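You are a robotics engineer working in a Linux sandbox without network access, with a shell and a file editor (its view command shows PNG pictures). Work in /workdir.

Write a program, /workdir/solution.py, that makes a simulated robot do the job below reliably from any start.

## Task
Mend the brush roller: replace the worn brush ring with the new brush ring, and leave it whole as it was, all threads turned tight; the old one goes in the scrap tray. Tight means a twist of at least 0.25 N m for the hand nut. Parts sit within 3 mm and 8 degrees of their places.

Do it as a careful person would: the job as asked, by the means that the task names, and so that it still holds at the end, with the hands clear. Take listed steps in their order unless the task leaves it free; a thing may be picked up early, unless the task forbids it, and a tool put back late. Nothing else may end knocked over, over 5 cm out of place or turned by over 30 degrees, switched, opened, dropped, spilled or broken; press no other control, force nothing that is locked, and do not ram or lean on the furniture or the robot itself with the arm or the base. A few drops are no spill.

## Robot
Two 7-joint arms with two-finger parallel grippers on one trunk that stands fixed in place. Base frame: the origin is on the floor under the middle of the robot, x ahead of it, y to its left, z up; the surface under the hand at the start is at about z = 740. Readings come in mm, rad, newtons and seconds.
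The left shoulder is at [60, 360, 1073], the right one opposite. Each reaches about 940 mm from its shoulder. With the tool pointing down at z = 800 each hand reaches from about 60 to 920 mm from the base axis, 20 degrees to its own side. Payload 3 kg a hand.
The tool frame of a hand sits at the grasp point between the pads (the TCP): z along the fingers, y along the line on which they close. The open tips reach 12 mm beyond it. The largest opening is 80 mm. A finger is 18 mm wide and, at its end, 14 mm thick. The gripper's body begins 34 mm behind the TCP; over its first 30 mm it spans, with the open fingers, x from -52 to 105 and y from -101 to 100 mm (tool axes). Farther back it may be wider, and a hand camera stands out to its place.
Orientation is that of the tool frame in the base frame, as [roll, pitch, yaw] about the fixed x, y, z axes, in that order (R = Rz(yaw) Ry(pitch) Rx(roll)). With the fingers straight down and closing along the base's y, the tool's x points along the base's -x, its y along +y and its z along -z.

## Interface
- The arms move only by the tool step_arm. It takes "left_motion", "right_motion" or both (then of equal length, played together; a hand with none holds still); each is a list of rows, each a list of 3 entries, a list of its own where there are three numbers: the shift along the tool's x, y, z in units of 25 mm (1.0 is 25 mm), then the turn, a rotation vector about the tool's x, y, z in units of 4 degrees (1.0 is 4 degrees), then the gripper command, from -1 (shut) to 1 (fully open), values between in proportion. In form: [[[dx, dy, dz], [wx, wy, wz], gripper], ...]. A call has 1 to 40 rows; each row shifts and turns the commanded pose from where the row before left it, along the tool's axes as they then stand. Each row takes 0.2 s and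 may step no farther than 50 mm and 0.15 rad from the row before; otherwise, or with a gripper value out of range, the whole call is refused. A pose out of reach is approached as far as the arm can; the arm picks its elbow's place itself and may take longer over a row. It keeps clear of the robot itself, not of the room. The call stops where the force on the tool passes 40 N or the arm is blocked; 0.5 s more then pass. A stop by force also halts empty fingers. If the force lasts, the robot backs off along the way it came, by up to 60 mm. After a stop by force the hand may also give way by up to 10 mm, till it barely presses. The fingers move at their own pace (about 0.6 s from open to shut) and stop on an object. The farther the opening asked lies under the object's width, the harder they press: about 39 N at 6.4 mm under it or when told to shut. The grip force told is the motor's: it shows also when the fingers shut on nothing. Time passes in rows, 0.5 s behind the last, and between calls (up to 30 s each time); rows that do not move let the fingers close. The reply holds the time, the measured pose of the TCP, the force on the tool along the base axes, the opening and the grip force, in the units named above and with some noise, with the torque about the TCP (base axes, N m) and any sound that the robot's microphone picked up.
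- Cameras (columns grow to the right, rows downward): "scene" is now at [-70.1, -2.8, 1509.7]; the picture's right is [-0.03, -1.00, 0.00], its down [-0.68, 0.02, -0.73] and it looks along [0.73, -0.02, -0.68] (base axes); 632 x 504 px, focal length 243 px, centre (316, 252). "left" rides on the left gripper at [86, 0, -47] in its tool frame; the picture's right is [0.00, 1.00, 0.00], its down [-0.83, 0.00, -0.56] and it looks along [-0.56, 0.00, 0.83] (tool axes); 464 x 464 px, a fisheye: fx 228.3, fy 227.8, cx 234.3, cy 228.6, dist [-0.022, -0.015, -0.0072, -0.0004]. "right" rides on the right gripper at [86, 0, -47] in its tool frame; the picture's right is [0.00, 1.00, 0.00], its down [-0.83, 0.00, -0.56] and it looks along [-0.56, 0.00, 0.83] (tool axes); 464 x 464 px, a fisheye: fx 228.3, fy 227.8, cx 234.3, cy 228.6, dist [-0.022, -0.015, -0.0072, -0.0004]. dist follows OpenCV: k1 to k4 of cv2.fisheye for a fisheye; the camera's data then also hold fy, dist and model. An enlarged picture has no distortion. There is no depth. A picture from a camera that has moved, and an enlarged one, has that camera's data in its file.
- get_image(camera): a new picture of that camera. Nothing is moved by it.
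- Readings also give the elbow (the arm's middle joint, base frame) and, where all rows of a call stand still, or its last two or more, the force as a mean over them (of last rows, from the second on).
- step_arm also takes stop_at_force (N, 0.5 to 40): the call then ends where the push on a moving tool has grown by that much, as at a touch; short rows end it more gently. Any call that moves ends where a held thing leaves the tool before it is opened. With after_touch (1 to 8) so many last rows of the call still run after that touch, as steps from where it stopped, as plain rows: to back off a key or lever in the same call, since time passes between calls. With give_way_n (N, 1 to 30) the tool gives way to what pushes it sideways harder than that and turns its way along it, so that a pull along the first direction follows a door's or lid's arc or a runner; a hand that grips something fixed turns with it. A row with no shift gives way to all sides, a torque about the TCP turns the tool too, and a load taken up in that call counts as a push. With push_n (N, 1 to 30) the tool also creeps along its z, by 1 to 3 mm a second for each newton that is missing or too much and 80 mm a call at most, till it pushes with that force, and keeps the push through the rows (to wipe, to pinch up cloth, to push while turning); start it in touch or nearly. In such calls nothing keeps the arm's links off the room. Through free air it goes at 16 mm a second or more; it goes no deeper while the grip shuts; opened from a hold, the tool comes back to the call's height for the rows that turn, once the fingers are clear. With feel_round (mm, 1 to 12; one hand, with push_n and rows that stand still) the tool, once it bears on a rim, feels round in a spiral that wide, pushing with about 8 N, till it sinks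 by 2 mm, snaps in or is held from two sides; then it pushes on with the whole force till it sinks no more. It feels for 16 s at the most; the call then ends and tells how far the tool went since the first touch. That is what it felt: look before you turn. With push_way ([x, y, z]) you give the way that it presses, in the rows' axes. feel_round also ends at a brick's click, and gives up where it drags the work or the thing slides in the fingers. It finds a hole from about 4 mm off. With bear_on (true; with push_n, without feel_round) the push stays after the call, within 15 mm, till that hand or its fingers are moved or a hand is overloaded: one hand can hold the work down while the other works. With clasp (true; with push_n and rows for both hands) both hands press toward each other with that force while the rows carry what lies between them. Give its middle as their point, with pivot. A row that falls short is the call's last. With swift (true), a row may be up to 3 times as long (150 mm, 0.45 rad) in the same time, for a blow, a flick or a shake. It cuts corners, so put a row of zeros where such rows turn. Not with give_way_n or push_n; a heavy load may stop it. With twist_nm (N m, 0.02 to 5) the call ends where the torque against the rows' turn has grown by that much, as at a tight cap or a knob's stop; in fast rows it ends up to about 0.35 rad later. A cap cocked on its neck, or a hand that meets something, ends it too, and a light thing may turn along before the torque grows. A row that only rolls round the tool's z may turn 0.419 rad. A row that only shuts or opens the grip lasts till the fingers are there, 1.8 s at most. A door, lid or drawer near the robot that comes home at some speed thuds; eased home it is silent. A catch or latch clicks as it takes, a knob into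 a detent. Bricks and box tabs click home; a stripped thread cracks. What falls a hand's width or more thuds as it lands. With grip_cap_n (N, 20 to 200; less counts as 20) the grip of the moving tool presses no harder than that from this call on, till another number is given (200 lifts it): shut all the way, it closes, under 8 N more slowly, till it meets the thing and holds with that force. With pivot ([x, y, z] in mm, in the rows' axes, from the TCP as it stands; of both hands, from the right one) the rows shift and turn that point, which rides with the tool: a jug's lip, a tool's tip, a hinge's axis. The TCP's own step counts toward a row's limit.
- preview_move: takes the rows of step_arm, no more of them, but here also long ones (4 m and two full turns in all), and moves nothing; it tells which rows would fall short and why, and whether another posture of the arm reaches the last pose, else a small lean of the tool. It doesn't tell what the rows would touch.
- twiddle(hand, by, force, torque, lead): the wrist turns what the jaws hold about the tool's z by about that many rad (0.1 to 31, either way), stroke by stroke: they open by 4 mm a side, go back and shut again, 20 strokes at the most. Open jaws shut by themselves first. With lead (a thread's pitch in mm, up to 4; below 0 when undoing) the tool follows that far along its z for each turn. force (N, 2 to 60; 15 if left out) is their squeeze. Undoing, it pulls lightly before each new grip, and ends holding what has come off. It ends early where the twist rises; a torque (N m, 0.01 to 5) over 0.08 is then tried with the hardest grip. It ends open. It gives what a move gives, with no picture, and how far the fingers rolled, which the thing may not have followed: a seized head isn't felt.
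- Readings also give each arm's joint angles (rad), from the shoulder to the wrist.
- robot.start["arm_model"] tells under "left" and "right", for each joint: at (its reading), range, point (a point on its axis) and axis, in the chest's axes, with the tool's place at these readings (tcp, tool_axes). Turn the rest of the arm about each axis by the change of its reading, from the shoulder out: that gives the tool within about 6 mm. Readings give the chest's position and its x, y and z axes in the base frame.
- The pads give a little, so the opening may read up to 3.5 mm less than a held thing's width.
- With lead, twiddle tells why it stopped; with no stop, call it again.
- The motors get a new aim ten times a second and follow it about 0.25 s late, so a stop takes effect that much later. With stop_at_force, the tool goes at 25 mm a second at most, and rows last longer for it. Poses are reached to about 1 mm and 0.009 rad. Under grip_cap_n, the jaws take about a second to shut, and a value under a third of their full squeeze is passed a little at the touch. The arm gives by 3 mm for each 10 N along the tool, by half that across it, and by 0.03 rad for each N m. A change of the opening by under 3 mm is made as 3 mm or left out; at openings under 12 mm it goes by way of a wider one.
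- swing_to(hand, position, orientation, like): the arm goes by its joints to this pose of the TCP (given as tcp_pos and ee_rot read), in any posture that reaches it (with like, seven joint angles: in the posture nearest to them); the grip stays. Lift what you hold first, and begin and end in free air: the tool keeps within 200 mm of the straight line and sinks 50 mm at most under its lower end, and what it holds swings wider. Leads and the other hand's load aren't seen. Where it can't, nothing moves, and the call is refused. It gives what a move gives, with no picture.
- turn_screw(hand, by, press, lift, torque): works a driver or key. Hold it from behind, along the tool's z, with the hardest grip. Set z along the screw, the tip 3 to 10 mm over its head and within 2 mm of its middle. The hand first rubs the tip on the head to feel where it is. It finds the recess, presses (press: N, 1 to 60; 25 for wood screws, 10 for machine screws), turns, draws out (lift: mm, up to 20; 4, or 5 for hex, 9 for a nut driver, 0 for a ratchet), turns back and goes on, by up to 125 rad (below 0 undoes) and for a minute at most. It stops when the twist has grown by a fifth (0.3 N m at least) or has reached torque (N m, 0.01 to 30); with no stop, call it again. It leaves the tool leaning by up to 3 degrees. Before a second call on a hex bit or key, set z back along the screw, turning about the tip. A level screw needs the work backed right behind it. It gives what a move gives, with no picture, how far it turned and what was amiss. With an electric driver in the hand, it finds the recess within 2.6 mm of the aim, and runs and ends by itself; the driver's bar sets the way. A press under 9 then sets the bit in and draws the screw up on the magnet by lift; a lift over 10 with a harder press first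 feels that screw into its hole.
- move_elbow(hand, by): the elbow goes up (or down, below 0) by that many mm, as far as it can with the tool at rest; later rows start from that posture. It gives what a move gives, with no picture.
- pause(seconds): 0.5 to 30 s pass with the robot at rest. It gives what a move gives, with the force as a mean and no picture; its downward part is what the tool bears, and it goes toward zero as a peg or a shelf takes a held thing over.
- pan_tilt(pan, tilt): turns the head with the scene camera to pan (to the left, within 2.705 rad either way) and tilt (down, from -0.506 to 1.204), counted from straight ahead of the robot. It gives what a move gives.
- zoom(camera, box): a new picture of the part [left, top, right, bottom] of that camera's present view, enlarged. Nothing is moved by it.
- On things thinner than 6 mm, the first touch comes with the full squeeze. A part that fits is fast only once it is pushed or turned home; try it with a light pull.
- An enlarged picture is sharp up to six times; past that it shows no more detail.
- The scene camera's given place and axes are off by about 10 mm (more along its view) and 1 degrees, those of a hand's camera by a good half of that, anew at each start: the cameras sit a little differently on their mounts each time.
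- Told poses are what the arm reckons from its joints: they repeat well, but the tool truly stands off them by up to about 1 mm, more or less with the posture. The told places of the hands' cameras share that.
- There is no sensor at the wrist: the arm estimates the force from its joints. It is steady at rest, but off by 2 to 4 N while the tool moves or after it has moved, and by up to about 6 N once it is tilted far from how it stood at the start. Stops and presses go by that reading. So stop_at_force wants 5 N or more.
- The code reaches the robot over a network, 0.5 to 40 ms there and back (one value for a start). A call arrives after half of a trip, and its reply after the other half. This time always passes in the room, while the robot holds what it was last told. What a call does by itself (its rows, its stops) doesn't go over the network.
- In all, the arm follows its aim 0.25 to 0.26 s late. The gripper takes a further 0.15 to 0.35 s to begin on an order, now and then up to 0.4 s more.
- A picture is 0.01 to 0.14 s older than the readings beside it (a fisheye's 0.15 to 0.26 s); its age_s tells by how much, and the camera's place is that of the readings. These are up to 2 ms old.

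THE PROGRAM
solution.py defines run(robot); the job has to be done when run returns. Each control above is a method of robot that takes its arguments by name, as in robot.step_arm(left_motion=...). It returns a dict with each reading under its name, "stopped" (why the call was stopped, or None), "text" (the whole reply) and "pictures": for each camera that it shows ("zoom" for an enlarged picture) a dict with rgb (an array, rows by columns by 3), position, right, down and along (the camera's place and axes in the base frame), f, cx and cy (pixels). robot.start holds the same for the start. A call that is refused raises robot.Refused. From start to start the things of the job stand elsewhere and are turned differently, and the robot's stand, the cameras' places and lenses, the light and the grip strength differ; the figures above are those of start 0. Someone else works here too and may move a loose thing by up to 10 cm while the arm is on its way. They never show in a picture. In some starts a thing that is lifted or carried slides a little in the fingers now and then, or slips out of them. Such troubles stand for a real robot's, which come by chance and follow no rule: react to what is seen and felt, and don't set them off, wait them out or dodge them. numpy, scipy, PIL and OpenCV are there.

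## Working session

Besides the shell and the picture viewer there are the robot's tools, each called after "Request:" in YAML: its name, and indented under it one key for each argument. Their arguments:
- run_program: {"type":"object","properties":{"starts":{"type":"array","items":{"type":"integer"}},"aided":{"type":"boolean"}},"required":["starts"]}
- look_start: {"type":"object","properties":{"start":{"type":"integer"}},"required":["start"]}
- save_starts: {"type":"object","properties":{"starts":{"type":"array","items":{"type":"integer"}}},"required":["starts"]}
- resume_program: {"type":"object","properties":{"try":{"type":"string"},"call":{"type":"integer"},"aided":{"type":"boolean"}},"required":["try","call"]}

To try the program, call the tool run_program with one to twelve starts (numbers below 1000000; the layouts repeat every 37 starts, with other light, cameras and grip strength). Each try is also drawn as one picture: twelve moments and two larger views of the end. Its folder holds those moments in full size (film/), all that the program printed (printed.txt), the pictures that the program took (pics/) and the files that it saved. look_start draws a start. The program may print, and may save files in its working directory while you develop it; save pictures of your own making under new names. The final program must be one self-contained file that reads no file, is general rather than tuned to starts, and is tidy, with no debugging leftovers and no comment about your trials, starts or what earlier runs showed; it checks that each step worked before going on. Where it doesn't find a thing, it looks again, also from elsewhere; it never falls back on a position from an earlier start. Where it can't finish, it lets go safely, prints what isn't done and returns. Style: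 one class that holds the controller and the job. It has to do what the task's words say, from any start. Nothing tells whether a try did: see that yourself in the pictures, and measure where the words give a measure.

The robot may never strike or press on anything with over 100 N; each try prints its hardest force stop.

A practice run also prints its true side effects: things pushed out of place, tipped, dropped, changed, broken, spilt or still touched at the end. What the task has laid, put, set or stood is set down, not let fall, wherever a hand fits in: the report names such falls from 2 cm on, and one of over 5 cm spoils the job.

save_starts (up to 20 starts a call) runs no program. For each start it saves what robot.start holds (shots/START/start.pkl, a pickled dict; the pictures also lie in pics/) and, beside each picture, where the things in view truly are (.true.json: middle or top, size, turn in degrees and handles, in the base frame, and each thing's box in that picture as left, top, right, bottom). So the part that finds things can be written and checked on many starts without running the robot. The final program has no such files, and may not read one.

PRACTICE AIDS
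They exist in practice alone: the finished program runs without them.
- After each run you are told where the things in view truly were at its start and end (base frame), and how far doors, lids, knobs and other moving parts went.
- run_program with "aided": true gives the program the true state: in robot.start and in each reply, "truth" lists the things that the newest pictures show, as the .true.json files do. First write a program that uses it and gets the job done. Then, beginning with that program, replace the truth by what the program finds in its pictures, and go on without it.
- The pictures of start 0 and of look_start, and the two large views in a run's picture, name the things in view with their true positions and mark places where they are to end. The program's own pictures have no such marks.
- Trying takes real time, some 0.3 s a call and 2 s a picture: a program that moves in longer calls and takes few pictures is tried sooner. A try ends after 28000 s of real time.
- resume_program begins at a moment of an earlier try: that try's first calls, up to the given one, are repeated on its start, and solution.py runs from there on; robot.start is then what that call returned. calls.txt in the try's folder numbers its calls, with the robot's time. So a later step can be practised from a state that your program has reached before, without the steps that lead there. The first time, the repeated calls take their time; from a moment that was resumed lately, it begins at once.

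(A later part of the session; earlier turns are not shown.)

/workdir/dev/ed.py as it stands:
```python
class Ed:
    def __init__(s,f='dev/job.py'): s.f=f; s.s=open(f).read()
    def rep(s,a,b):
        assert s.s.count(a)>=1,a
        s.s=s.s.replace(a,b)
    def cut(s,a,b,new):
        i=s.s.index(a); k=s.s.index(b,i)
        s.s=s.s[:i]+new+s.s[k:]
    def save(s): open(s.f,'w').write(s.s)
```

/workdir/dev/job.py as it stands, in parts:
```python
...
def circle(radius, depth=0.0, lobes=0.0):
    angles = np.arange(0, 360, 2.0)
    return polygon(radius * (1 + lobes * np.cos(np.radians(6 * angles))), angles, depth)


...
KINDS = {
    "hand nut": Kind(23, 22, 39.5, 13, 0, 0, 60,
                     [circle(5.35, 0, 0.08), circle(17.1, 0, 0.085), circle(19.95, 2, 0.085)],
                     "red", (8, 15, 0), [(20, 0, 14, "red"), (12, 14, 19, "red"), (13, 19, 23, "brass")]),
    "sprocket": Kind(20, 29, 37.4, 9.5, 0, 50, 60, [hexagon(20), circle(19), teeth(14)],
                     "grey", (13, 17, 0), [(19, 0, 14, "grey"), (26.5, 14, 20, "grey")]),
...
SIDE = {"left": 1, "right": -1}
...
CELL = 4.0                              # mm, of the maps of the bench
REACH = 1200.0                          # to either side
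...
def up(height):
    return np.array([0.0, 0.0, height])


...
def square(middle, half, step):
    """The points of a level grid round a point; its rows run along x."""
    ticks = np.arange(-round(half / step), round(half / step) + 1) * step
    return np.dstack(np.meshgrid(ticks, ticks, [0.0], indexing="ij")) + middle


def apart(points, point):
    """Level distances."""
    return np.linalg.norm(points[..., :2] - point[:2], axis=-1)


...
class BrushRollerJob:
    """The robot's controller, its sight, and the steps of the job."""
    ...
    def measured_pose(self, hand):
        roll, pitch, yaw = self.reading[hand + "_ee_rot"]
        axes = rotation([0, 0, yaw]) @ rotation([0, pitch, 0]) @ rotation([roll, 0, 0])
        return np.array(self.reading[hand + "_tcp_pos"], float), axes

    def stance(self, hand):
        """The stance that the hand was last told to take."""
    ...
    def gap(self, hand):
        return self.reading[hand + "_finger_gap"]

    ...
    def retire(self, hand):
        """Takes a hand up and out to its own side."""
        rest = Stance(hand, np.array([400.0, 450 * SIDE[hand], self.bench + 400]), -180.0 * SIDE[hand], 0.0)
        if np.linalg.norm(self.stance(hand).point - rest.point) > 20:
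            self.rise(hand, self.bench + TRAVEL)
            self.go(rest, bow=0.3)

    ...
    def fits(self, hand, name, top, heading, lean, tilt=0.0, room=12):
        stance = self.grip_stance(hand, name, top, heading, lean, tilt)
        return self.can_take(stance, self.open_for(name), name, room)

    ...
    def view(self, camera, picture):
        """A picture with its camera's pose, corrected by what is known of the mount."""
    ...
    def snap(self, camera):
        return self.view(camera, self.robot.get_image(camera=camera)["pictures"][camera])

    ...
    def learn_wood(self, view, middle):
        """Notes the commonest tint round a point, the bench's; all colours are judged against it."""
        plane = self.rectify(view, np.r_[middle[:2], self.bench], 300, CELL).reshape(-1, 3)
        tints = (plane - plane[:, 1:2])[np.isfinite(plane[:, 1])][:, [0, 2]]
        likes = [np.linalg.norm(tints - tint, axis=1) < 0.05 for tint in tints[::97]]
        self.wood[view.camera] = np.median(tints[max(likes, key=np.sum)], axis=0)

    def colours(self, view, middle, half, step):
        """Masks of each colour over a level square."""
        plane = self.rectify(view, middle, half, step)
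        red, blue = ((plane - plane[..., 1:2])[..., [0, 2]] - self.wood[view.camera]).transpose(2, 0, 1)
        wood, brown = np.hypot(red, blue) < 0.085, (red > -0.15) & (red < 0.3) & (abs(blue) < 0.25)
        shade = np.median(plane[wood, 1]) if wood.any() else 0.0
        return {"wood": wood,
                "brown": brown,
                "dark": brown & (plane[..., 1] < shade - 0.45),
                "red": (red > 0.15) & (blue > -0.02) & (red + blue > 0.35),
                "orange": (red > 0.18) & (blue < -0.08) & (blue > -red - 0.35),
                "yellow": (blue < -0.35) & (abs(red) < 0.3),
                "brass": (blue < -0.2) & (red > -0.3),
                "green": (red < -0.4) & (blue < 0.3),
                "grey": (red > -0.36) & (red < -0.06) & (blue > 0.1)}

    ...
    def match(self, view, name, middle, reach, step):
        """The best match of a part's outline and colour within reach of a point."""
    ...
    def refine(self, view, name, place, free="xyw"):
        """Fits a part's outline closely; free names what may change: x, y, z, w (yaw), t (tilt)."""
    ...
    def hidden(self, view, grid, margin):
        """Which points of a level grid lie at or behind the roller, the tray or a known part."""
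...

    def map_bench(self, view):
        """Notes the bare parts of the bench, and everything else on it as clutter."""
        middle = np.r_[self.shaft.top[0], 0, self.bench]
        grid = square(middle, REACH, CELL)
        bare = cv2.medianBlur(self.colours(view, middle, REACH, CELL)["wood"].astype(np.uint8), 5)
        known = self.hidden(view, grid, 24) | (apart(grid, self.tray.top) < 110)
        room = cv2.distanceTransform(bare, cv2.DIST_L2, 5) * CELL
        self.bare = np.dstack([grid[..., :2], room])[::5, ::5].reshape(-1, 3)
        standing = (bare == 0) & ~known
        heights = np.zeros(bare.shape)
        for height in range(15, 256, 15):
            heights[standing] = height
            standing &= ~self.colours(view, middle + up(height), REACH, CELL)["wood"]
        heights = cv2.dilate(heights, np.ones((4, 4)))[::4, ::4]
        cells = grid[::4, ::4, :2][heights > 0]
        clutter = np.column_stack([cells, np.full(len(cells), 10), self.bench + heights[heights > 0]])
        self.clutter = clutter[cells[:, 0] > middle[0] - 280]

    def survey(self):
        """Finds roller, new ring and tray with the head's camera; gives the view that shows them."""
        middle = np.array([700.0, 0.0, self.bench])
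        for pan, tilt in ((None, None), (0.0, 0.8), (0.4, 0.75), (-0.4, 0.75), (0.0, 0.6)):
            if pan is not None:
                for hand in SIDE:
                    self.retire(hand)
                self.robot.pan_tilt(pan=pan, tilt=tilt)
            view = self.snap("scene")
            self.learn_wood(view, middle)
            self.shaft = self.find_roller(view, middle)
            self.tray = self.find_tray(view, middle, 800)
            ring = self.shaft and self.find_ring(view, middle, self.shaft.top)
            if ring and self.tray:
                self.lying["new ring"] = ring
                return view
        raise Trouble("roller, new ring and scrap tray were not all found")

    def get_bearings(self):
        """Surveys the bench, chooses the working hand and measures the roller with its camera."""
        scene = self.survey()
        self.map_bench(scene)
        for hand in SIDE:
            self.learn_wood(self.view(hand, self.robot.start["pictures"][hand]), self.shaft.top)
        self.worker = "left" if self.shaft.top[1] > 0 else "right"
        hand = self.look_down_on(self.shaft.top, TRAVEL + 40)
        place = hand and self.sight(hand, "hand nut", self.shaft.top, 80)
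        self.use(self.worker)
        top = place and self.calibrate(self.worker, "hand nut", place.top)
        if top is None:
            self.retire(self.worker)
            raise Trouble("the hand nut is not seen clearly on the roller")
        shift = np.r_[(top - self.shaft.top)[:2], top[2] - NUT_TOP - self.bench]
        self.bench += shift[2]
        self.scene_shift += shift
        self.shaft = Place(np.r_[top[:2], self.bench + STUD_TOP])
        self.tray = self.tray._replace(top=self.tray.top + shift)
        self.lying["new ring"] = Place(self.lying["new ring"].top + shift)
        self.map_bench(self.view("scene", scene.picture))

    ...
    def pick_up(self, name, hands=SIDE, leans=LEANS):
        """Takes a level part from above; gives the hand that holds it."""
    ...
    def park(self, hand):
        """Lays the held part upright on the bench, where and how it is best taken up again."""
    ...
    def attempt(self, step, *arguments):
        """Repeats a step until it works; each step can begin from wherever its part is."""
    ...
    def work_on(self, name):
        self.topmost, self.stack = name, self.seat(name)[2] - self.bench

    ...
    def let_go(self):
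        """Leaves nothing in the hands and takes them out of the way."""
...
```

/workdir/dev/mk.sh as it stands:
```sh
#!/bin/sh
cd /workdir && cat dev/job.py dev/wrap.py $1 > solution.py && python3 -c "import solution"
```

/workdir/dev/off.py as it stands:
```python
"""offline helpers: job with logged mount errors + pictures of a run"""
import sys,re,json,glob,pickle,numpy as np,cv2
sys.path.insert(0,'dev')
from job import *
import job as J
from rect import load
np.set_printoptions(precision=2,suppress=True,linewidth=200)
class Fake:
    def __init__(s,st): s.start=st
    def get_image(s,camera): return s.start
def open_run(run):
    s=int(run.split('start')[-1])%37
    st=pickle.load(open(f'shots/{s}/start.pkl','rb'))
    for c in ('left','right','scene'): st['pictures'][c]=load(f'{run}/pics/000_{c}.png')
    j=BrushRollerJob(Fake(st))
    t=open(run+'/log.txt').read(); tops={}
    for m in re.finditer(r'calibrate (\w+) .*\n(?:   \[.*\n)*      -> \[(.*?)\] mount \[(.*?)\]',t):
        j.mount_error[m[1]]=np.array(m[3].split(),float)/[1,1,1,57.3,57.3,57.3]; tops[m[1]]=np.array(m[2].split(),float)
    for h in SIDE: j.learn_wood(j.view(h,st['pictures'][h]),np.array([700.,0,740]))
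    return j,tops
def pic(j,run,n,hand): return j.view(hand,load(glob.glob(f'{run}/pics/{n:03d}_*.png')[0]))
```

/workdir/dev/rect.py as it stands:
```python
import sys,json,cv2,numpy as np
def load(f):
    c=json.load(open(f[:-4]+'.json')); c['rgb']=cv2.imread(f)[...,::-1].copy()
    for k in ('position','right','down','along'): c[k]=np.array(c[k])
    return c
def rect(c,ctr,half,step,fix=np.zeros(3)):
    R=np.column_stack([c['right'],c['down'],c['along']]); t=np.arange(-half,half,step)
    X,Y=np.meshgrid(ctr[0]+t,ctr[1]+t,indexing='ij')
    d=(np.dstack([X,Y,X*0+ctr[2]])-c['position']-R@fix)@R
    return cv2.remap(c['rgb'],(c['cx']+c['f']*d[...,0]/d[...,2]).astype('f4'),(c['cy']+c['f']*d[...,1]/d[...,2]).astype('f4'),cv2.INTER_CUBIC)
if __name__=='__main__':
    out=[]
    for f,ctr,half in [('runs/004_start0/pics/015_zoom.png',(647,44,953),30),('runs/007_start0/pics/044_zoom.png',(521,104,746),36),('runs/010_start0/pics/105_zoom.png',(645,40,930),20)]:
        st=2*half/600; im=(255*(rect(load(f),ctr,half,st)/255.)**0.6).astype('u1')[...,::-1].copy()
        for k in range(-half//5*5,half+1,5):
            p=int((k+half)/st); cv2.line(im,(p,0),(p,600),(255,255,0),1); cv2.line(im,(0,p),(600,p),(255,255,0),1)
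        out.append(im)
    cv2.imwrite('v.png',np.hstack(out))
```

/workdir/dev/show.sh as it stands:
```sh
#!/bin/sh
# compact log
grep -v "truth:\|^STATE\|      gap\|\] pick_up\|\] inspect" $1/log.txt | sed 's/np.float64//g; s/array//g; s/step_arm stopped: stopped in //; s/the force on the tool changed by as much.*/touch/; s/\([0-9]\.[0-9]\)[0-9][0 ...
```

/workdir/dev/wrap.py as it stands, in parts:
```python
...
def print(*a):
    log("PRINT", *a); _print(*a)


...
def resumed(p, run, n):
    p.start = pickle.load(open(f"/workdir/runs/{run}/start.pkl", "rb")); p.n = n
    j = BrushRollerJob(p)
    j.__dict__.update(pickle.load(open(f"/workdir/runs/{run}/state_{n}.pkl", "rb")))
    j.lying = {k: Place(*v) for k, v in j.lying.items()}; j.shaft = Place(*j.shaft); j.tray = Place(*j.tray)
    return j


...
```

Request:
resume_program:
  try: "runs/039_start17"
  call: 240

```text
start 17: the program ran to its end; ended at 658 s after 2 calls; force stops 0; side effects: none; picture: runs/040_start17/film.png
truly, at the start (base frame, mm): brush ring middle [697.0, -110.0, 790.0], turned -90.0 degrees; brush ring middle [709.0, 93.0, 756.0], turned -62.0 degrees; brush ring middle [697.0, -110.0, 878.0], turned -90.0 degrees; end disc middle [697.0, -110.0, 902.0], turned -90.0 degrees; sprocket middle [697.0, -110.0, 920.0], turned -90.0 degrees; hand nut middle [697.0, -110.0, 941.0], turned -90.0 degrees; worn brush ring middle [697.0, -110.0, 834.0], turned -90.0 degrees; scrap tray top [682.0, -290.0, 744.0], turned -103.0 degrees; soft finger middle [716.0, 358.0, 797.0], turned -90.0 degrees; air elbow middle [621.0, 382.0, 764.0], turned -90.0 degrees; electric cross screwdriver middle [816.0, 460.0, 899.0], turned -90.0 degrees; soft finger middle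 [716.0, 416.0, 797.0], turned -90.0 degrees; air elbow middle [621.0, 430.0, 764.0], turned -90.0 degrees
truly, at the end (base frame, mm): brush ring middle [697.0, -110.0, 790.0], turned -90.0 degrees; spacer middle [697.0, -110.0, 812.0], turned -90.0 degrees; brush ring middle [478.0, 119.0, 756.0], turned -91.0 degrees; spacer middle [438.0, -21.0, 746.0], turned -91.0 degrees; brush ring middle [439.0, -281.0, 756.0], turned -91.0 degrees; end disc middle [538.0, 18.0, 748.0], turned -92.0 degrees; sprocket middle [478.0, -180.0, 750.0], turned -97.0 degrees; hand nut middle [499.0, -100.0, 751.0], turned 89.0 degrees; worn brush ring middle [686.0, -294.0, 760.0], turned -91.0 degrees; scrap tray top [682.0, -290.0, 744.0], turned -103.0 degrees; air elbow middle [621.0, 430.0, 764.0], turned -90.0 degrees; air elbow middle [621.0, 382.0, 764.0], turned -90.0 degrees
truly, parts that move: way bar (green end pushed in: it drives in; red: o slides from -5 (shut) to 5 (open) mm: 5 at the start, 5 to 5 on the way, 5 at the end
[0.164, 0.642, 0.611, 2.051, 1.824, 0.524, 0.442] [292.0, -273.9, 1285.9] Stance(hand='right', point=array([479.1, 119.9, 847.5]), heading=np.float64(90.12619819839306), lean=np.float64(61.9962277963397)) [[-2.86234, 2.86234], [-1.72788, 1.72788], [-2.86234, 2.86234], [0.10472, 3.03687], [-2.86234, 2.86234], [-0.57596, 3.12414], [-3.64774, 2.07694]]
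90 (np.float64(11.549077516941566), np.float64(10.359452659359455), True, True, (np.float64(129.82443017053254), array([ 325.6, -261.4, 1235.4]), array([454. , -27.9, 946.9])))
150 (np.float64(11.549077516941566), np.float64(9.817940369135215), True, True, (np.float64(31.744055630116463), array([ 347.9, -229.1, 1154.3]), array([585.3, -12.5, 928.5])))
30 (np.float64(11.549077516941566), np.float64(21.10485015308348), False, True, None)
90 (np.float64(11.549077516941566), np.float64(10.359452659359455), True, True, (np.float64(132.99911743302602), array([ 346.2, -292.8, 1215. ]), array([458.3, -27.3, 948.1])))
150 (np.float64(11.549077516941566), np.float64(9.817940369135215), True, True, (np.float64(25.85815413738004), array([ 359.8, -252.2, 1144.7]), array([584.9, -17.4, 924.5])))
30 (np.float64(11.549077516941566), np.float64(21.10485015308348), False, False, None)
END 190 calls, clock 657.8 cpu 1
```

View /workdir/v.png

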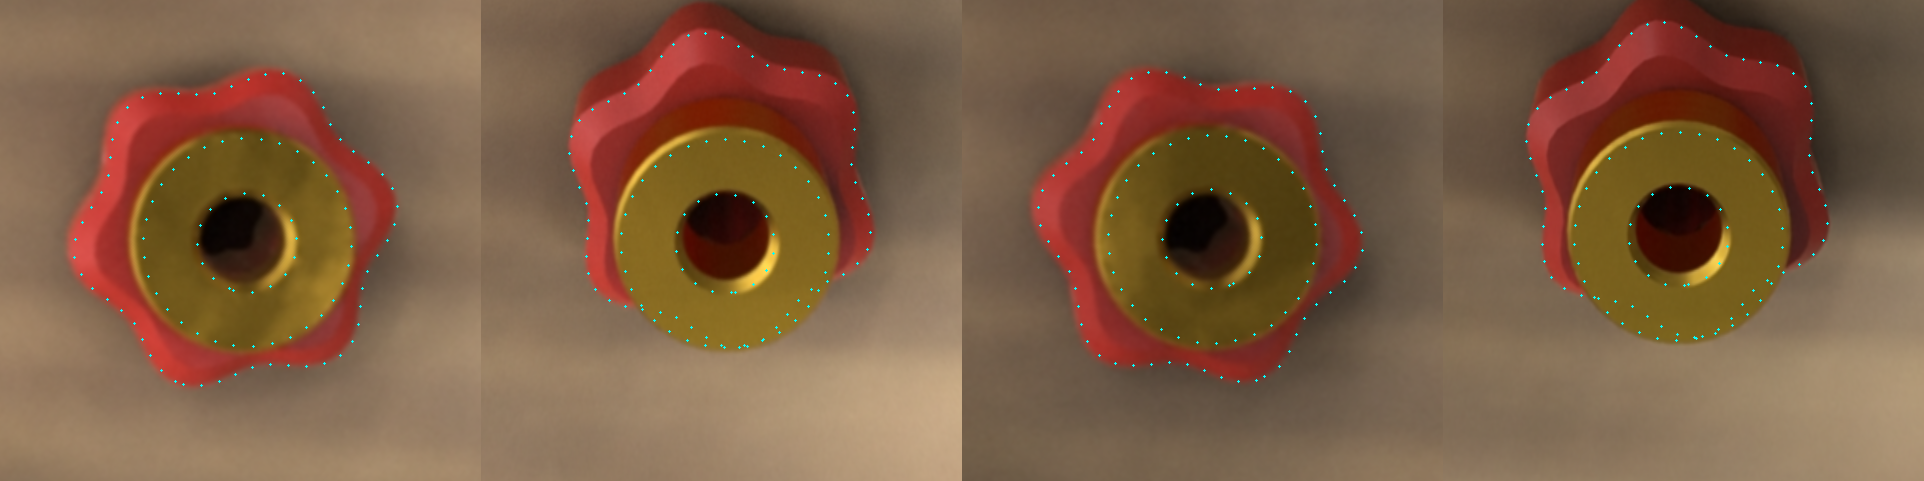

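```bash
cd /workdir && cat > /tmp/t.py <<'E'
import sys; sys.path.insert(0,'dev')
from off import *
run='runs/039_start14'
j,_=open_run(run)
V=[(pic(j,run,n,h),np.array(top)) for n,h,top in ((462,'left',(429,-45,762.5)),(500,'left',(453,19,762.5)),(517,'left',(453,24,762.5)),(495,'right',(453,19,762.5)),(538,'left',(453,24,762.5)))]
N='upturned hand nut'
for r0,r1,r2,d in ((6.2,14,19.95,9),(6.2,14,19.95,8),(6.2,14,19.95,10),(5.8,14,19.95,9),(6.5,14,19.95,9),(6.2,13.8,19.95,9),(6.2,14.2,19.95,9),(6.2,14,20.2,9)):
    KINDS[N]=KINDS[N]._replace(outline=[circle(r0),circle(r1),circle(r2,d,0.085)])
    o=[]
    for v,top in V:
        r=j.refine(v,N,j.match(v,N,top,4,0.6),'xyzwt'); o.append((round(r.score,2),round(r.top[2]-762.5,1),round(np.linalg.norm(r.tilt),1)))
    print(r0,r1,r2,d,*[tuple(map(float,x)) for x in o])
E
python3 /tmp/t.py
```

```text
6.2 14 19.95 9 (0.68, 0.7, 1.9) (0.7, 2.4, 1.8) (0.69, -0.9, 2.5) (0.68, 2.0, 2.2) (0.69, -0.7, 2.4)
6.2 14 19.95 8 (0.67, 0.1, 2.2) (0.63, 4.3, 4.1) (0.69, -1.2, 2.3) (0.61, 1.2, 1.0) (0.69, -0.8, 3.2)
6.2 14 19.95 10 (0.69, 3.3, 1.7) (0.77, 1.9, 0.9) (0.71, 3.9, 2.0) (0.78, 0.9, 1.0) (0.74, 0.7, 3.9)
5.8 14 19.95 9 (0.8, 0.3, 1.3) (0.81, 1.1, 1.5) (0.8, -0.3, 1.6) (0.8, -0.1, 2.6) (0.79, -0.3, 1.8)
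6.5 14 19.95 9 (0.73, -0.1, 4.2) (0.7, 3.2, 2.4) (0.75, 2.9, 2.3) (0.69, 3.0, 3.2) (0.75, 3.1, 2.5)
6.2 13.8 19.95 9 (0.65, 1.5, 2.8) (0.7, 4.5, 2.5) (0.68, 0.5, 2.3) (0.7, 3.2, 2.2) (0.67, 0.6, 2.4)
6.2 14.2 19.95 9 (0.69, -0.8, 1.7) (0.69, 1.7, 2.4) (0.7, 2.5, 3.0) (0.66, 0.5, 2.4) (0.67, -1.7, 2.2)
6.2 14 20.2 9 (0.67, -1.6, 2.3) (0.69, 1.8, 1.7) (0.7, -1.9, 2.1) (0.69, 1.4, 2.4) (0.69, -1.7, 2.2)
```

```bash
cd /workdir && python3 - <<'E'
import sys; sys.path.insert(0,'dev')
from ed import Ed
e=Ed()
e.rep('''    "hand nut": dict(width=25.5, bite=8, colour="brass", band=(7, 12, 0),
                     outline=[circle(6.2), circle(13), circle(19.95, 11, 0.085)]),''','''    "hand nut": dict(width=27.5, bite=5, colour="brass", band=(7, 12, 0),
                     outline=[circle(5.8), circle(14), circle(19.95, 9.5, 0.085)]),''')
e.rep('''[(20, 0, 14, "red"), (12, 14, 19, "red"), (13, 19, 23, "brass")]''','''[(20, 0, 15, "red"), (14, 15, 19, "red"), (14, 19, 23, "brass")]''')
e.rep('''            if self.fits(self.worker, name, place.top, heading, kind.lean):
                return heading''','''            if self.fits(self.worker, name, place.top, heading, kind.lean, room=7):
                return heading''')
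e.rep('''            if heading is None:
                self.park(self.pick_up(name))
                continue''','''            if heading is None:
                self.rule_out(self.lying[name].top, 60)
                self.park(self.pick_up(name))
                continue''')
e.rep('''                    self.bare[apart(self.bare, spot) < kind.radius + 70, 2] = 1
''','''                    self.rule_out(spot, kind.radius + 70)
''')
e.rep('''    def free_spots(self, name, near):''','''    def rule_out(self, point, radius):
        """Keeps parts from being laid round a point."""
        inside = apart(self.bare, point) < radius
        self.bare[inside, 2] = np.minimum(self.bare[inside, 2], 1)

    def free_spots(self, name, near):''')
e.save()
E
cat dev/x6.py; sh dev/show.sh runs/039_start14 170 | tail -32
```

```text
def drop(j, name, roll, spot, lean=90., height=125):
    h = j.worker
    if name.startswith(UPTURNED): name = name[len(UPTURNED):]
    j.attempt(j.take_up, name) if KINDS[name].lean else j.attempt(j.pick_up, name, [h], [35])
    st = Stance(h, np.r_[spot, j.bench + 262], -90. * SIDE[h], lean)
    j.rise(h, j.bench + 262); j.go(st, bow=0.1); j.go(at_height(st, j.bench + 190))
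    aim = j.aim[h]
    n = int(abs(roll) / 7.5)
    turn = np.array([0, 0, np.radians(7.5) * SIDE[h]])
    q = j.reading[h + "_joint angles"][6]
    j.play(h, [(np.zeros(3), turn)] * n)
    down = j.measured_pose(h)[1].T @ up(-(190 - height) / 5)
    j.play(h, [(down, np.zeros(3))] * 5)
    log("DROP from", j.measured_pose(h)[0], q, j.reading[h + "_joint angles"], j.reading["stopped"])
    j.release(h); j.hold_still(h, 5)
    j.play(h, [(-down, np.zeros(3))] * 5)
    j.play(h, [(np.zeros(3), -turn)] * n)
    j.aim[h] = j.measured_pose(h)
    j.rise(h, j.bench + 262)
    j.lost[name] = st.point
    j.robot.get_image(camera="scene")


def truth(j, name):
    return [(t["centre"], t["yaw"], t["tilt"]) for t in j.robot.truth if t["name"] == TN.get(name, name) and "centre" in t]


def experiment(p):
    j = resumed(p, RUN, N)
    for name, tilt in CASES:
        try:
            spot = next(j.free_spots(name, np.array([480., 0])))[:2]
            drop(j, name, tilt, spot)
            log("=== DROPPED", name, tilt, truth(j, name))
            j.attempt(j.recover)
            log("=== RECOVERED", name, j.lying.get(name), truth(j, name))
        except Trouble as t:
            log("=== FAILED", name, t); break
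    j.let_go()


def drop(j, name, tilt, spot):
    h = j.worker
    j.attempt(j.pick_up, name, [h], [-20])
    st = Stance(h, np.r_[spot, j.bench + 262], -90. * SIDE[h], tilt - 20.)
    j.rise(h, j.bench + 262); j.go(st, bow=0.1)
    j.go(at_height(st, j.bench + 80))
    j.move(at_height(st, j.bench + max(KINDS[name].radius, 25)), STEADY, 6)
    log("DROP from", j.stance(h))
    j.release(h); j.set_jaws(h, 80)
    s = j.stance(h)
    j.move(s._replace(point=s.point + [0, 90 * SIDE[h], 0]), 10)
    j.rise(h, j.bench + 262)
    j.lost[name] = st.point
    j.robot.get_image(camera="scene")
 line_up TROUBLE the hand nut slipped out of the fingers
 screw_on TROUBLE the hand nut slipped out of the fingers
 put_on TROUBLE the hand nut slipped out of the fingers
PRINT trying again: the hand nut slipped out of the fingers
[546 t=1313] search hand nut [ 544.8 29.4 1001.9]
[547 t=1316] candidates left hand nut [ 544.8 29.4 1001.9]
 -> [([507.8, 31.4, 762.9]), ([508.8, 33.4, 751.4])] cpu 1.1
[548 t=1316] examine hand nut [507.8 31.4 762.9]
[551 t=1330] sight left hand nut [507.8 31.4 762.9] 30 xyzwt
 -> [508.4 30.8 764.3] yaw -19.6 tilt [-0.3 -1.8] score 1.05 ERR [-0.6 0.8 1.8] yawerr 0.4 truetilt 0 cpu 0.2 share 1.00
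[552 t=1330] sight left upturned hand nut [507.8 31.4 762.9] 30 xyzwt
 -> None; true (([509. , 30. , 762.5]), -170.0, 0)
 -> True cpu 0.5
[553 t=1330] put_on hand nut
[556 t=1342] sight left hand nut [508.4 30.8 762.9]
 -> [508.9 30.7 762.9] yaw -19.9 tilt [0. 0.] score 0.89 ERR [-0.1 0.7 0.4] yawerr 0.1 truetilt 0 cpu 0.2 share 1.00
[557 t=1342] grasp hand nut left -199.5 0
[563 t=1353] screw_on
[563 t=1353] line_up hand nut
[565 t=1358] sight left hand nut [ 646.8 40. 1007.9] 10 xyzwt
 -> [ 647.3 39.8 1008.8] yaw -0.1 tilt [0. 0.1] score 0.63 ERR [ 1.3 -0.2 0.3] yawerr -0.1 truetilt 0 cpu 0.2 share 0.99
 [568 t=1363] row 16 (left hand): touch
 [571 t=1525] twiddle stopped: the twist at the wrist rose to the torque asked for
[571 t=1525] find_on_shaft hand nut
[574 t=1536] sight left hand nut [646.8 40. 952.9] 6 xyzw
 -> [647.4 40.4 952.9] yaw 9.5 tilt [0. 0.] score 0.78 ERR [0.4 0.4 0.4] yawerr 0.5 truetilt 0 cpu 0.2 share 1.00
[576 t=1543] look_for_tray right 180.0 0
 -> Place(top=([ 679. , -203.6, 743.9]), yaw=126, tilt=([0., 0.]), score=1.1) [([676.0, -205.0, 744.0], -57.0)]
[578 t=1547] sight right worn ring [ 680.4 -204.7 775.9]
 -> [ 680.6 -204. 775.9] yaw -0.0 tilt [0. 0.] score 1.06 ERR [ 0.6 0. -0.1] yawerr -0.0 truetilt 0 cpu 0.3 share 0.73
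PRINT done: the roller has its new ring and the worn one is in the scrap tray
PRINT END 581 calls, clock 1554.8 cpu 46
```

```bash
cd /workdir && cat > dev/x8.py <<'E'


def experiment(p):
    now = p.start
    s24 = abs(now["left_tcp_pos"][0] - 697) < 30
    j = resumed(p, "036_start24", 25) if s24 else resumed(p, "039_start14", 407)
    j.reading = now
    j.aim = {h: j.measured_pose(h) for h in SIDE}
    j.opening["left"] = j.gap("left")
    if s24:
        import json
        f = "/workdir/runs/036_start24/pics/001_scene"
        pic = json.load(open(f + ".json")); pic["rgb"] = cv2.imread(f + ".png")[..., ::-1].copy()
        for k in ("position", "right", "down", "along"): pic[k] = np.array(pic[k])
        j.map_bench(j.view("scene", pic))
    j.work_on("hand nut")
    j.lying.pop("hand nut", None); j.lost["hand nut"] = j.stance("left").point
    if s24:
        j.attempt(j.take_off, "hand nut")
        j.attempt(j.take_up, "hand nut"); j.attempt(j.park, "left")
    else:
        j.attempt(j.put_on, "hand nut")
    j.let_go()
E
sh dev/mk.sh dev/x8.py
```

```text
(no output)
```

Request:
resume_program:
  try: "runs/036_start24"
  call: 38
  aided: true

```text
start 24: the program ran to its end; ended at 1281 s after 308 calls; force stops 0; side effects: none; picture: runs/041_start24/film.png
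truly, at the start (base frame, mm): brush ring middle [697.0, 90.0, 790.0], turned -90.0 degrees; brush ring middle [849.0, 200.0, 756.0], turned 81.0 degrees; brush ring middle [697.0, 90.0, 878.0], turned -90.0 degrees; end disc middle [697.0, 90.0, 902.0], turned -90.0 degrees; sprocket middle [697.0, 90.0, 920.0], turned -90.0 degrees; hand nut middle [697.0, 90.0, 941.0], turned -90.0 degrees; worn brush ring middle [697.0, 90.0, 834.0], turned -90.0 degrees; scrap tray top [685.0, -164.0, 744.0], turned -116.0 degrees; scrap tray middle [685.0, -164.0, 757.0], turned -116.0 degrees; soft finger middle [716.0, 558.0, 797.0], turned -90.0 degrees
truly, at the end (base frame, mm): brush ring middle [697.0, 90.0, 790.0], turned -90.0 degrees; spacer middle [697.0, 90.0, 812.0], turned -90.0 degrees; brush ring middle [849.0, 200.0, 756.0], turned 81.0 degrees; brush ring middle [697.0, 90.0, 878.0], turned -90.0 degrees; end disc middle [697.0, 90.0, 902.0], turned -90.0 degrees; sprocket middle [697.0, 90.0, 920.0], turned -90.0 degrees; hand nut middle [539.0, 1026.0, 761.0], turned 88.0 degrees; worn brush ring middle [697.0, 90.0, 834.0], turned -90.0 degrees; scrap tray top [685.0, -164.0, 744.0], turned -116.0 degrees; air elbow middle [621.0, 630.0, 764.0], turned -90.0 degrees; screw and elbow holder middle [627.0, 650.0, 748.0], turned -90.0 degrees; soft finger middle [716.0, 732.0, 797.0], turned -90.0 degrees; air elbow middle [621.0, 582.0, 764.0], turned -90.0 degrees; soft finger middle [716.0, 674.0, 797.0], turned -90.0 degrees
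truly, parts that move: way bar (green end pushed in: it drives in; red: o slides from -5 (shut) to 5 (open) mm: 5 at the start, 5 to 5 on the way, 5 at the end; electric cross screwdriver shaft turns from 0 (shut) to 360 (open) degrees: -0 at the start, -0 to -0 on the way, -0 at the end
trying again: the hand nut is nowhere to be seen
trying again: the hand nut is nowhere to be seen
trying again: the hand nut is nowhere to be seen
line 1436, in g
    r = f(self, *a, **k)
  File "solution.py", line 961, in search
    raise Trouble(f"the {name} is nowhere to be seen")
          ~~~~~~~^^^^^^^^^^^^^^^^^^^^^^^^^^^^^^^^^^^^^
  File "solution.py", line 1494, in _count
    if _seen[text] > (1 if "nut is not seen in its place" in text else 3): raise KeyboardInterrupt(text)
                                                                           ^^^^^^^^^^^^^^^^^^^^^^^^^^^^^
KeyboardInterrupt: the hand nut is nowhere to be seen

END 333 calls, clock 1280.8 cpu 146
```

Request:
resume_program:
  try: "runs/039_start14"
  call: 418
  aided: true

```text
start 14: the program ran to its end; ended at 1334 s after 62 calls; force stops 0; side effects: none; picture: runs/042_start14/film.png
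truly, at the start (base frame, mm): brush ring middle [647.0, 40.0, 790.0], turned -90.0 degrees; brush ring middle [544.0, 177.0, 756.0], turned 0.0 degrees; brush ring middle [647.0, 40.0, 878.0], turned -90.0 degrees; end disc middle [647.0, 40.0, 902.0], turned -90.0 degrees; sprocket middle [647.0, 40.0, 920.0], turned -90.0 degrees; hand nut middle [647.0, 40.0, 941.0], turned -90.0 degrees; worn brush ring middle [647.0, 40.0, 834.0], turned -90.0 degrees; scrap tray top [676.0, -205.0, 744.0], turned -57.0 degrees; scrap tray middle [676.0, -205.0, 757.0], turned -57.0 degrees
truly, at the end (base frame, mm): brush ring middle [647.0, 40.0, 790.0], turned -90.0 degrees; brush ring middle [647.0, 40.0, 834.0], turned -34.0 degrees; brush ring middle [647.0, 40.0, 878.0], turned -89.0 degrees; end disc middle [647.0, 40.0, 902.0], turned -90.0 degrees; sprocket middle [647.0, 40.0, 920.0], turned -90.0 degrees; hand nut middle [647.0, 40.0, 941.0], turned -140.0 degrees; worn brush ring middle [680.0, -204.0, 760.0], turned -90.0 degrees; scrap tray top [676.0, -205.0, 744.0], turned -57.0 degrees; air elbow middle [571.0, 532.0, 764.0], turned -90.0 degrees; air elbow middle [571.0, 580.0, 764.0], turned -90.0 degrees; soft finger middle [666.0, 508.0, 797.0], turned -90.0 degrees; soft finger middle [666.0, 566.0, 797.0], turned -90.0 degrees
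END 469 calls, clock 1333.8 cpu 5
```

```bash
cd /workdir && sh dev/show.sh runs/042_start14 150 | head -24; sh dev/show.sh runs/041_start24 150 | awk '/PRINT/{exit} 1' | grep -v "^ -> \[\] cpu" | tail -n +12 | cut -c1-130; ls runs/041_start24/pics | grep png | tr '\n' ' ' | cut -c1-700
```

```text
[410 t=1027] search hand nut [448. 19.7 891.5]
[412 t=1033] candidates left hand nut [448. 19.7 891.5]
 -> [([428. , -44.3, 762.9]), ([428. , -42.3, 751.4])] cpu 1.3
[413 t=1033] examine hand nut [428. -44.3 762.9]
[415 t=1038] sight left hand nut [428. -44.3 762.9] 30 xyzwt
 -> [425.8 -46.9 758.5] yaw -20.6 tilt [-0.5 -4.5] score 0.39 ERR [-3.2 -1.9 -4. ] yawerr -1.6 truetilt 180 cpu 0.3 share 0.24
[416 t=1038] sight left upturned hand nut [428. -44.3 762.9] 30 xyzwt
 -> [428.7 -45.1 763.1] yaw -19.3 tilt [1. 0.8] score 0.81 ERR [-0.3 -0.1 0.6] yawerr -0.3 truetilt 180 cpu 0.3 share 1.00
 -> True cpu 0.6
[417 t=1038] turn_over upturned hand nut hand nut
[421 t=1054] sight right upturned hand nut [428.7 -45.1 762.9]
 -> [427.9 -45.4 762.9] yaw -19.6 tilt [0. 0.] score 0.81 ERR [-1.1 -0.4 0.4] yawerr -0.6 truetilt 180 cpu 0.2 share 1.00
[422 t=1054] grasp upturned hand nut right 160.3 0
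[427 t=1063] meeting right hand nut
 -> (Stance(hand='right', point=([447. , -13.5, 889.9]), heading=90.0, lean=90.0), Stance(hand='left', point=([447. , 5.5, 889.9]), heading=-90.0, lea
[439 t=1103] park left
[439 t=1103] set_down [447. 20. 762.9] left -180.2 0.0
 [444 t=1119] row 9 (left hand): touch
[448 t=1124] sight left hand nut [447. 20. 762.9]
 -> [447.7 19.6 762.9] yaw -0.8 tilt [0. 0.] score 0.89 ERR [0.7 0.6 0.4] yawerr 0.2 truetilt 0 cpu 0.2 share 1.00
[449 t=1124] put_on hand nut
[450 t=1126] sight left hand nut [447.7 19.6 762.9]
 -> [447.6 19.5 762.9] yaw -0.9 tilt [0. 0.] score 0.89 ERR [0.6 0.5 0.4] yawerr 0.1 truetilt 0 cpu 0.2 share 1.00
[451 t=1126] grasp hand nut left -180.5 0
[37 t=282] candidates left hand nut [ 696.9 270.6 1001.8]
[39 t=287] candidates left hand nut [ 516.9 -89.4 1001.8]
[41 t=292] candidates left hand nut [ 516.9 270.6 1001.8]
[44 t=305] candidates right hand nut [ 876.9 -89.4 1001.8]
[47 t=322] candidates left hand nut [ 876.9 270.6 1001.8]
[50 t=332] candidates left hand nut [ 336.9 90.6 1001.8]
[53 t=342] candidates right hand nut [ 696.9 -269.4 1001.8]
[56 t=352] candidates left hand nut [ 696.9 450.6 1001.8]
[58 t=359] candidates left hand nut [ 336.9 -89.4 1001.8]
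[61 t=365] candidates left hand nut [ 336.9 270.6 1001.8]
[63 t=371] candidates left hand nut [ 516.9 -269.4 1001.8]
[66 t=379] candidates left hand nut [ 516.9 450.6 1001.8]
[69 t=392] candidates right hand nut [ 876.9 -269.4 1001.8]
[72 t=408] candidates left hand nut [ 876.9 450.6 1001.8]
[75 t=419] candidates left hand nut [ 336.9 -269.4 1001.8]
[77 t=426] candidates left hand nut [ 336.9 450.6 1001.8]
[80 t=435] candidates right hand nut [ 696.9 -449.4 1001.8]
[82 t=439] candidates right hand nut [ 516.9 -449.4 1001.8]
[85 t=448] candidates left hand nut [ 516.9 630.6 1001.8]
[88 t=461] candidates right hand nut [ 876.9 -449.4 1001.8]
[91 t=472] candidates right hand nut [ 336.9 -449.4 1001.8]
[94 t=481] candidates left hand nut [ 336.9 630.6 1001.8]
[96 t=489] candidates left hand nut [ 696.9 810.6 1001.8]
[98 t=498] candidates left hand nut [ 516.9 810.6 1001.8]
[100 t=501] candidates left hand nut [ 336.9 810.6 1001.8]
 search TROUBLE the hand nut is nowhere to be seen
052_zoom.png 053_zoom.png 054_zoom.png 056_zoom.png 058_zoom.png 060_zoom.png 063_zoom.png 065_zoom.png 067_zoom.png 071_zoom.png 075_zoom.png 079_zoom.png 082_zoom.png 086_zoom.png 088_zoom.png 091_zoom.png 093_zoom.png 097_zoom.png 101_zoom.png 104_zoom.png 108_zoom.png 110_zoom.png 113_zoom.png 115_zoom.png 119_zoom.png 122_zoom.png 126_zoom.png 129_zoom.png 131_zoom.png 134_zoom.png 136_zoom.png 138_zoom.png 139_zoom.png 140_zoom.png 142_zoom.png 144_zoom.png 148_zoom.png 151_zoom.png 153_zoom.png 155_zoom.png 159_zoom.png 162_zoom.png 165_zoom.png 168_zoom.png 171_zoom.png 175_zoom.png 177_zoom.png 180_zoom.png 183_zoom.png 187_zoom.png 190_zoom.png 193_zoom.png 197_zoom.png 200_zoom.pn
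```

View /workdir/runs/041_start24/film.png

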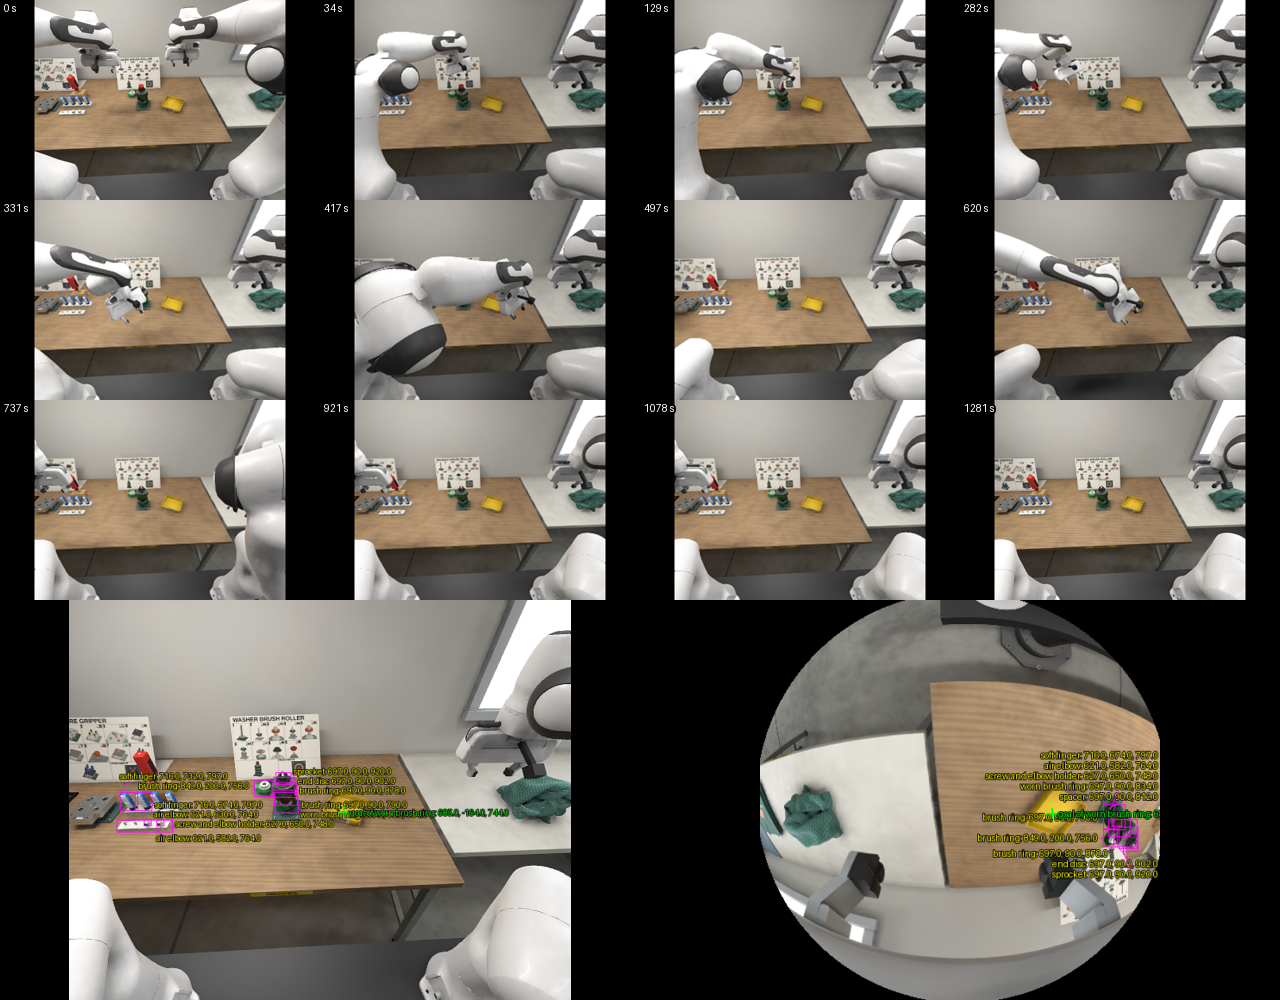

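```bash
cd /workdir && python3 - <<'E'
import sys; sys.path.insert(0,'dev')
from ed import Ed
e=Ed()
e.rep('''        return {"wood": wood,
''','''        return {"seen": np.isfinite(red),
                "wood": wood,
''')
e.rep('''    def map_bench(self, view):
        """Notes the bare parts of the bench, and everything else on it as clutter."""
        middle = np.r_[self.shaft.top[0], 0, self.bench]
        grid = square(middle, REACH, CELL)
        bare = cv2.medianBlur(self.colours(view, middle, REACH, CELL)["wood"].astype(np.uint8), 5)
        known = self.hidden(view, grid, 24) | (apart(grid, self.tray.top) < 110)
''','''    def wood_behind(self, views, middle):
        """Which points of a level grid have bare bench behind them, in the first view that has them."""
        wood = False
        for view in reversed(views):
            masks = self.colours(view, middle, REACH, CELL)
            wood = np.where(masks["seen"], masks["wood"], wood)
        return wood

    def map_bench(self, views):
        """Notes the bare parts of the bench, and everything else on it as clutter."""
        middle = np.r_[self.shaft.top[0], 0, self.bench]
        grid = square(middle, REACH, CELL)
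        bare = cv2.medianBlur(self.wood_behind(views, middle).astype(np.uint8), 5)
        known = self.hidden(views[0], grid, 24) | (apart(grid, self.tray.top) < 110)
''')
e.rep('''standing &= ~self.colours(view, middle + up(height), REACH, CELL)["wood"]''','''standing &= ~self.wood_behind(views, middle + up(height))''')
e.rep('''    def survey(self):
''','''    def look_along(self, pan, tilt):
        self.robot.pan_tilt(pan=pan, tilt=tilt)
        return self.snap("scene")

    def survey(self):
''')
e.rep('''        for pan, tilt in ((None, None), (0.0, 0.8), (0.4, 0.75), (-0.4, 0.75), (0.0, 0.6)):
            if pan is not None:
                for hand in SIDE:
                    self.retire(hand)
                self.robot.pan_tilt(pan=pan, tilt=tilt)
            view = self.snap("scene")
            self.learn_wood(view, middle)
''','''        for pan, tilt in ((0.0, 0.75), (0.0, 0.8), (0.4, 0.75), (-0.4, 0.75), (0.0, 0.6)):
            view = self.look_along(pan, tilt)
            self.learn_wood(view, middle)
''')
e.rep('''                self.lying["new ring"] = ring
                return view
''','''                self.lying["new ring"] = ring
                return view
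            for hand in SIDE:
                self.retire(hand)
''')
e.rep('''        scene = self.survey()
        self.map_bench(scene)
''','''        ends = [self.look_along(pan, 0.75) for pan in (0.8, -0.8)]
        scene = self.survey()
        self.map_bench([scene])
''')
e.rep('''self.map_bench(self.view("scene", scene.picture))''','''self.map_bench([self.view("scene", view.picture) for view in [scene] + ends])''')
e.save()
E
cat > dev/x9.py <<'E'


def experiment(p):
    j = BrushRollerJob(p)
    t = time.process_time()
    j.get_bearings()
    print("cpu", time.process_time() - t, j.bare[j.bare[:, 2] > 0].min(axis=0), j.bare[j.bare[:, 2] > 0].max(axis=0), len(j.clutter))
    im = np.zeros((500, 800, 3), np.uint8)
    px = lambda q: (int(400 - q[1] / 3), int(450 - q[0] / 3))
    for q in j.bare:
        if q[2] > 0: cv2.circle(im, px(q), 2, (0, min(255, 80 + q[2]), 0), -1)
    for q in j.clutter: cv2.circle(im, px(q), 2, (int(min(255, q[3] - 700)), 0, int(min(255, 2 * (q[3] - 730)))), -1)
    cv2.imwrite("map.png", im)
    pickle.dump((j.bare, j.clutter), open("map.pkl", "wb"))
E
sh dev/mk.sh dev/x9.py
```

```text
(no output)
```

Request:
run_program:
  starts: [24,17,2]
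  aided: true

```text
start 24: the program ran to its end; ended at 50 s after 30 calls; force stops 0; side effects: none; picture: runs/043_start24/film.png
truly, at the start (base frame, mm): brush ring middle [697.0, 90.0, 790.0], turned -90.0 degrees; brush ring middle [849.0, 200.0, 756.0], turned 81.0 degrees; brush ring middle [697.0, 90.0, 878.0], turned -90.0 degrees; end disc middle [697.0, 90.0, 902.0], turned -90.0 degrees; sprocket middle [697.0, 90.0, 920.0], turned -90.0 degrees; hand nut middle [697.0, 90.0, 941.0], turned -90.0 degrees; worn brush ring middle [697.0, 90.0, 834.0], turned -90.0 degrees; scrap tray top [685.0, -164.0, 744.0], turned -116.0 degrees; scrap tray middle [685.0, -164.0, 757.0], turned -116.0 degrees; soft finger middle [716.0, 558.0, 797.0], turned -90.0 degrees
truly, at the end (base frame, mm): brush ring middle [697.0, 90.0, 790.0], turned -90.0 degrees; spacer middle [697.0, 90.0, 812.0], turned -90.0 degrees; brush ring middle [849.0, 200.0, 756.0], turned 81.0 degrees; brush ring middle [697.0, 90.0, 878.0], turned -90.0 degrees; end disc middle [697.0, 90.0, 902.0], turned -90.0 degrees; sprocket middle [697.0, 90.0, 920.0], turned -90.0 degrees; hand nut middle [697.0, 90.0, 941.0], turned -90.0 degrees; worn brush ring middle [697.0, 90.0, 834.0], turned -90.0 degrees; scrap tray top [685.0, -164.0, 744.0], turned -116.0 degrees; leaflet middle [1025.0, 142.0, 873.0], turned -87.0 degrees; scrap tray middle [685.0, -164.0, 757.0], turned -116.0 degrees
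cpu 11.087904796 [ 276.8 -540.     4. ] [1156.8 1200.   230.2] 10579
END 30 calls, clock 50.2 cpu 12

start 17: the program ran to its end; ended at 50 s after 30 calls; force stops 0; side effects: none; picture: runs/043_start17/film.png
truly, at the start (base frame, mm): brush ring middle [697.0, -110.0, 790.0], turned -90.0 degrees; brush ring middle [709.0, 93.0, 756.0], turned -62.0 degrees; brush ring middle [697.0, -110.0, 878.0], turned -90.0 degrees; end disc middle [697.0, -110.0, 902.0], turned -90.0 degrees; sprocket middle [697.0, -110.0, 920.0], turned -90.0 degrees; hand nut middle [697.0, -110.0, 941.0], turned -90.0 degrees; worn brush ring middle [697.0, -110.0, 834.0], turned -90.0 degrees; scrap tray top [682.0, -290.0, 744.0], turned -103.0 degrees; soft finger middle [716.0, 358.0, 797.0], turned -90.0 degrees; air elbow middle [621.0, 382.0, 764.0], turned -90.0 degrees; electric cross screwdriver middle [816.0, 460.0, 899.0], turned -90.0 degrees; soft finger middle [716.0, 416.0, 797.0], turned -90.0 degrees; air elbow middle [621.0, 430.0, 764.0], turned -90.0 degrees
truly, at the end (base frame, mm): brush ring middle [697.0, -110.0, 790.0], turned -90.0 degrees; brush ring middle [709.0, 93.0, 756.0], turned -62.0 degrees; brush ring middle [697.0, -110.0, 878.0], turned -90.0 degrees; end disc middle [697.0, -110.0, 902.0], turned -90.0 degrees; sprocket middle [697.0, -110.0, 920.0], turned -90.0 degrees; hand nut middle [697.0, -110.0, 941.0], turned -90.0 degrees; worn brush ring middle [697.0, -110.0, 834.0], turned -90.0 degrees; scrap tray top [682.0, -290.0, 744.0], turned -103.0 degrees; scrap tray middle [682.0, -290.0, 757.0], turned -103.0 degrees; leaflet middle [1010.0, -109.0, 873.0], turned -90.0 degrees; air elbow middle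 [621.0, 430.0, 764.0], turned -90.0 degrees; air elbow middle [621.0, 382.0, 764.0], turned -90.0 degrees
cpu 10.499660338 [ 318.1 -680.     4. ] [1198.1 1200.   201.5] 10135
END 30 calls, clock 49.5 cpu 11

start 2: the program ran to its end; ended at 51 s after 32 calls; force stops 0; side effects: none; picture: runs/043_start2/film.png
truly, at the start (base frame, mm): brush ring middle [647.0, -60.0, 790.0], turned -90.0 degrees; brush ring middle [721.0, 229.0, 756.0], turned -131.0 degrees; brush ring middle [647.0, -60.0, 878.0], turned -90.0 degrees; end disc middle [647.0, -60.0, 902.0], turned -90.0 degrees; sprocket middle [647.0, -60.0, 920.0], turned -90.0 degrees; hand nut middle [647.0, -60.0, 941.0], turned -90.0 degrees; worn brush ring middle [647.0, -60.0, 834.0], turned -90.0 degrees; scrap tray top [653.0, -269.0, 744.0], turned -56.0 degrees; scrap tray middle [653.0, -269.0, 757.0], turned -56.0 degrees
truly, at the end (base frame, mm): brush ring middle [647.0, -60.0, 790.0], turned -90.0 degrees; brush ring middle [721.0, 229.0, 756.0], turned -131.0 degrees; brush ring middle [647.0, -60.0, 878.0], turned -90.0 degrees; end disc middle [647.0, -60.0, 902.0], turned -90.0 degrees; sprocket middle [647.0, -60.0, 920.0], turned -90.0 degrees; hand nut middle [647.0, -60.0, 941.0], turned -90.0 degrees; worn brush ring middle [647.0, -60.0, 834.0], turned -90.0 degrees; scrap tray top [653.0, -269.0, 744.0], turned -56.0 degrees; scrap tray middle [653.0, -269.0, 757.0], turned -56.0 degrees; leaflet middle [942.0, 47.0, 873.0], turned -85.0 degrees; air elbow middle [571.0, 432.0, 764.0], turned -90.0 degrees; air elbow middle [571.0, 480.0, 764.0], turned -90.0 degrees; soft finger middle [666.0, 466.0, 797.0], turned -90.0 degrees; soft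 finger middle [666.0, 408.0, 797.0], turned -90.0 degrees; screw and elbow holder middle [577.0, 500.0, 748.0], turned -90.0 degrees; soft finger middle [666.0, 524.0, 797.0], turned -90.0 degrees
cpu 11.309495818 [ 266.2 -660.     4. ] [1086.2 1200.   206.3] 10380
END 32 calls, clock 51.0 cpu 12
```

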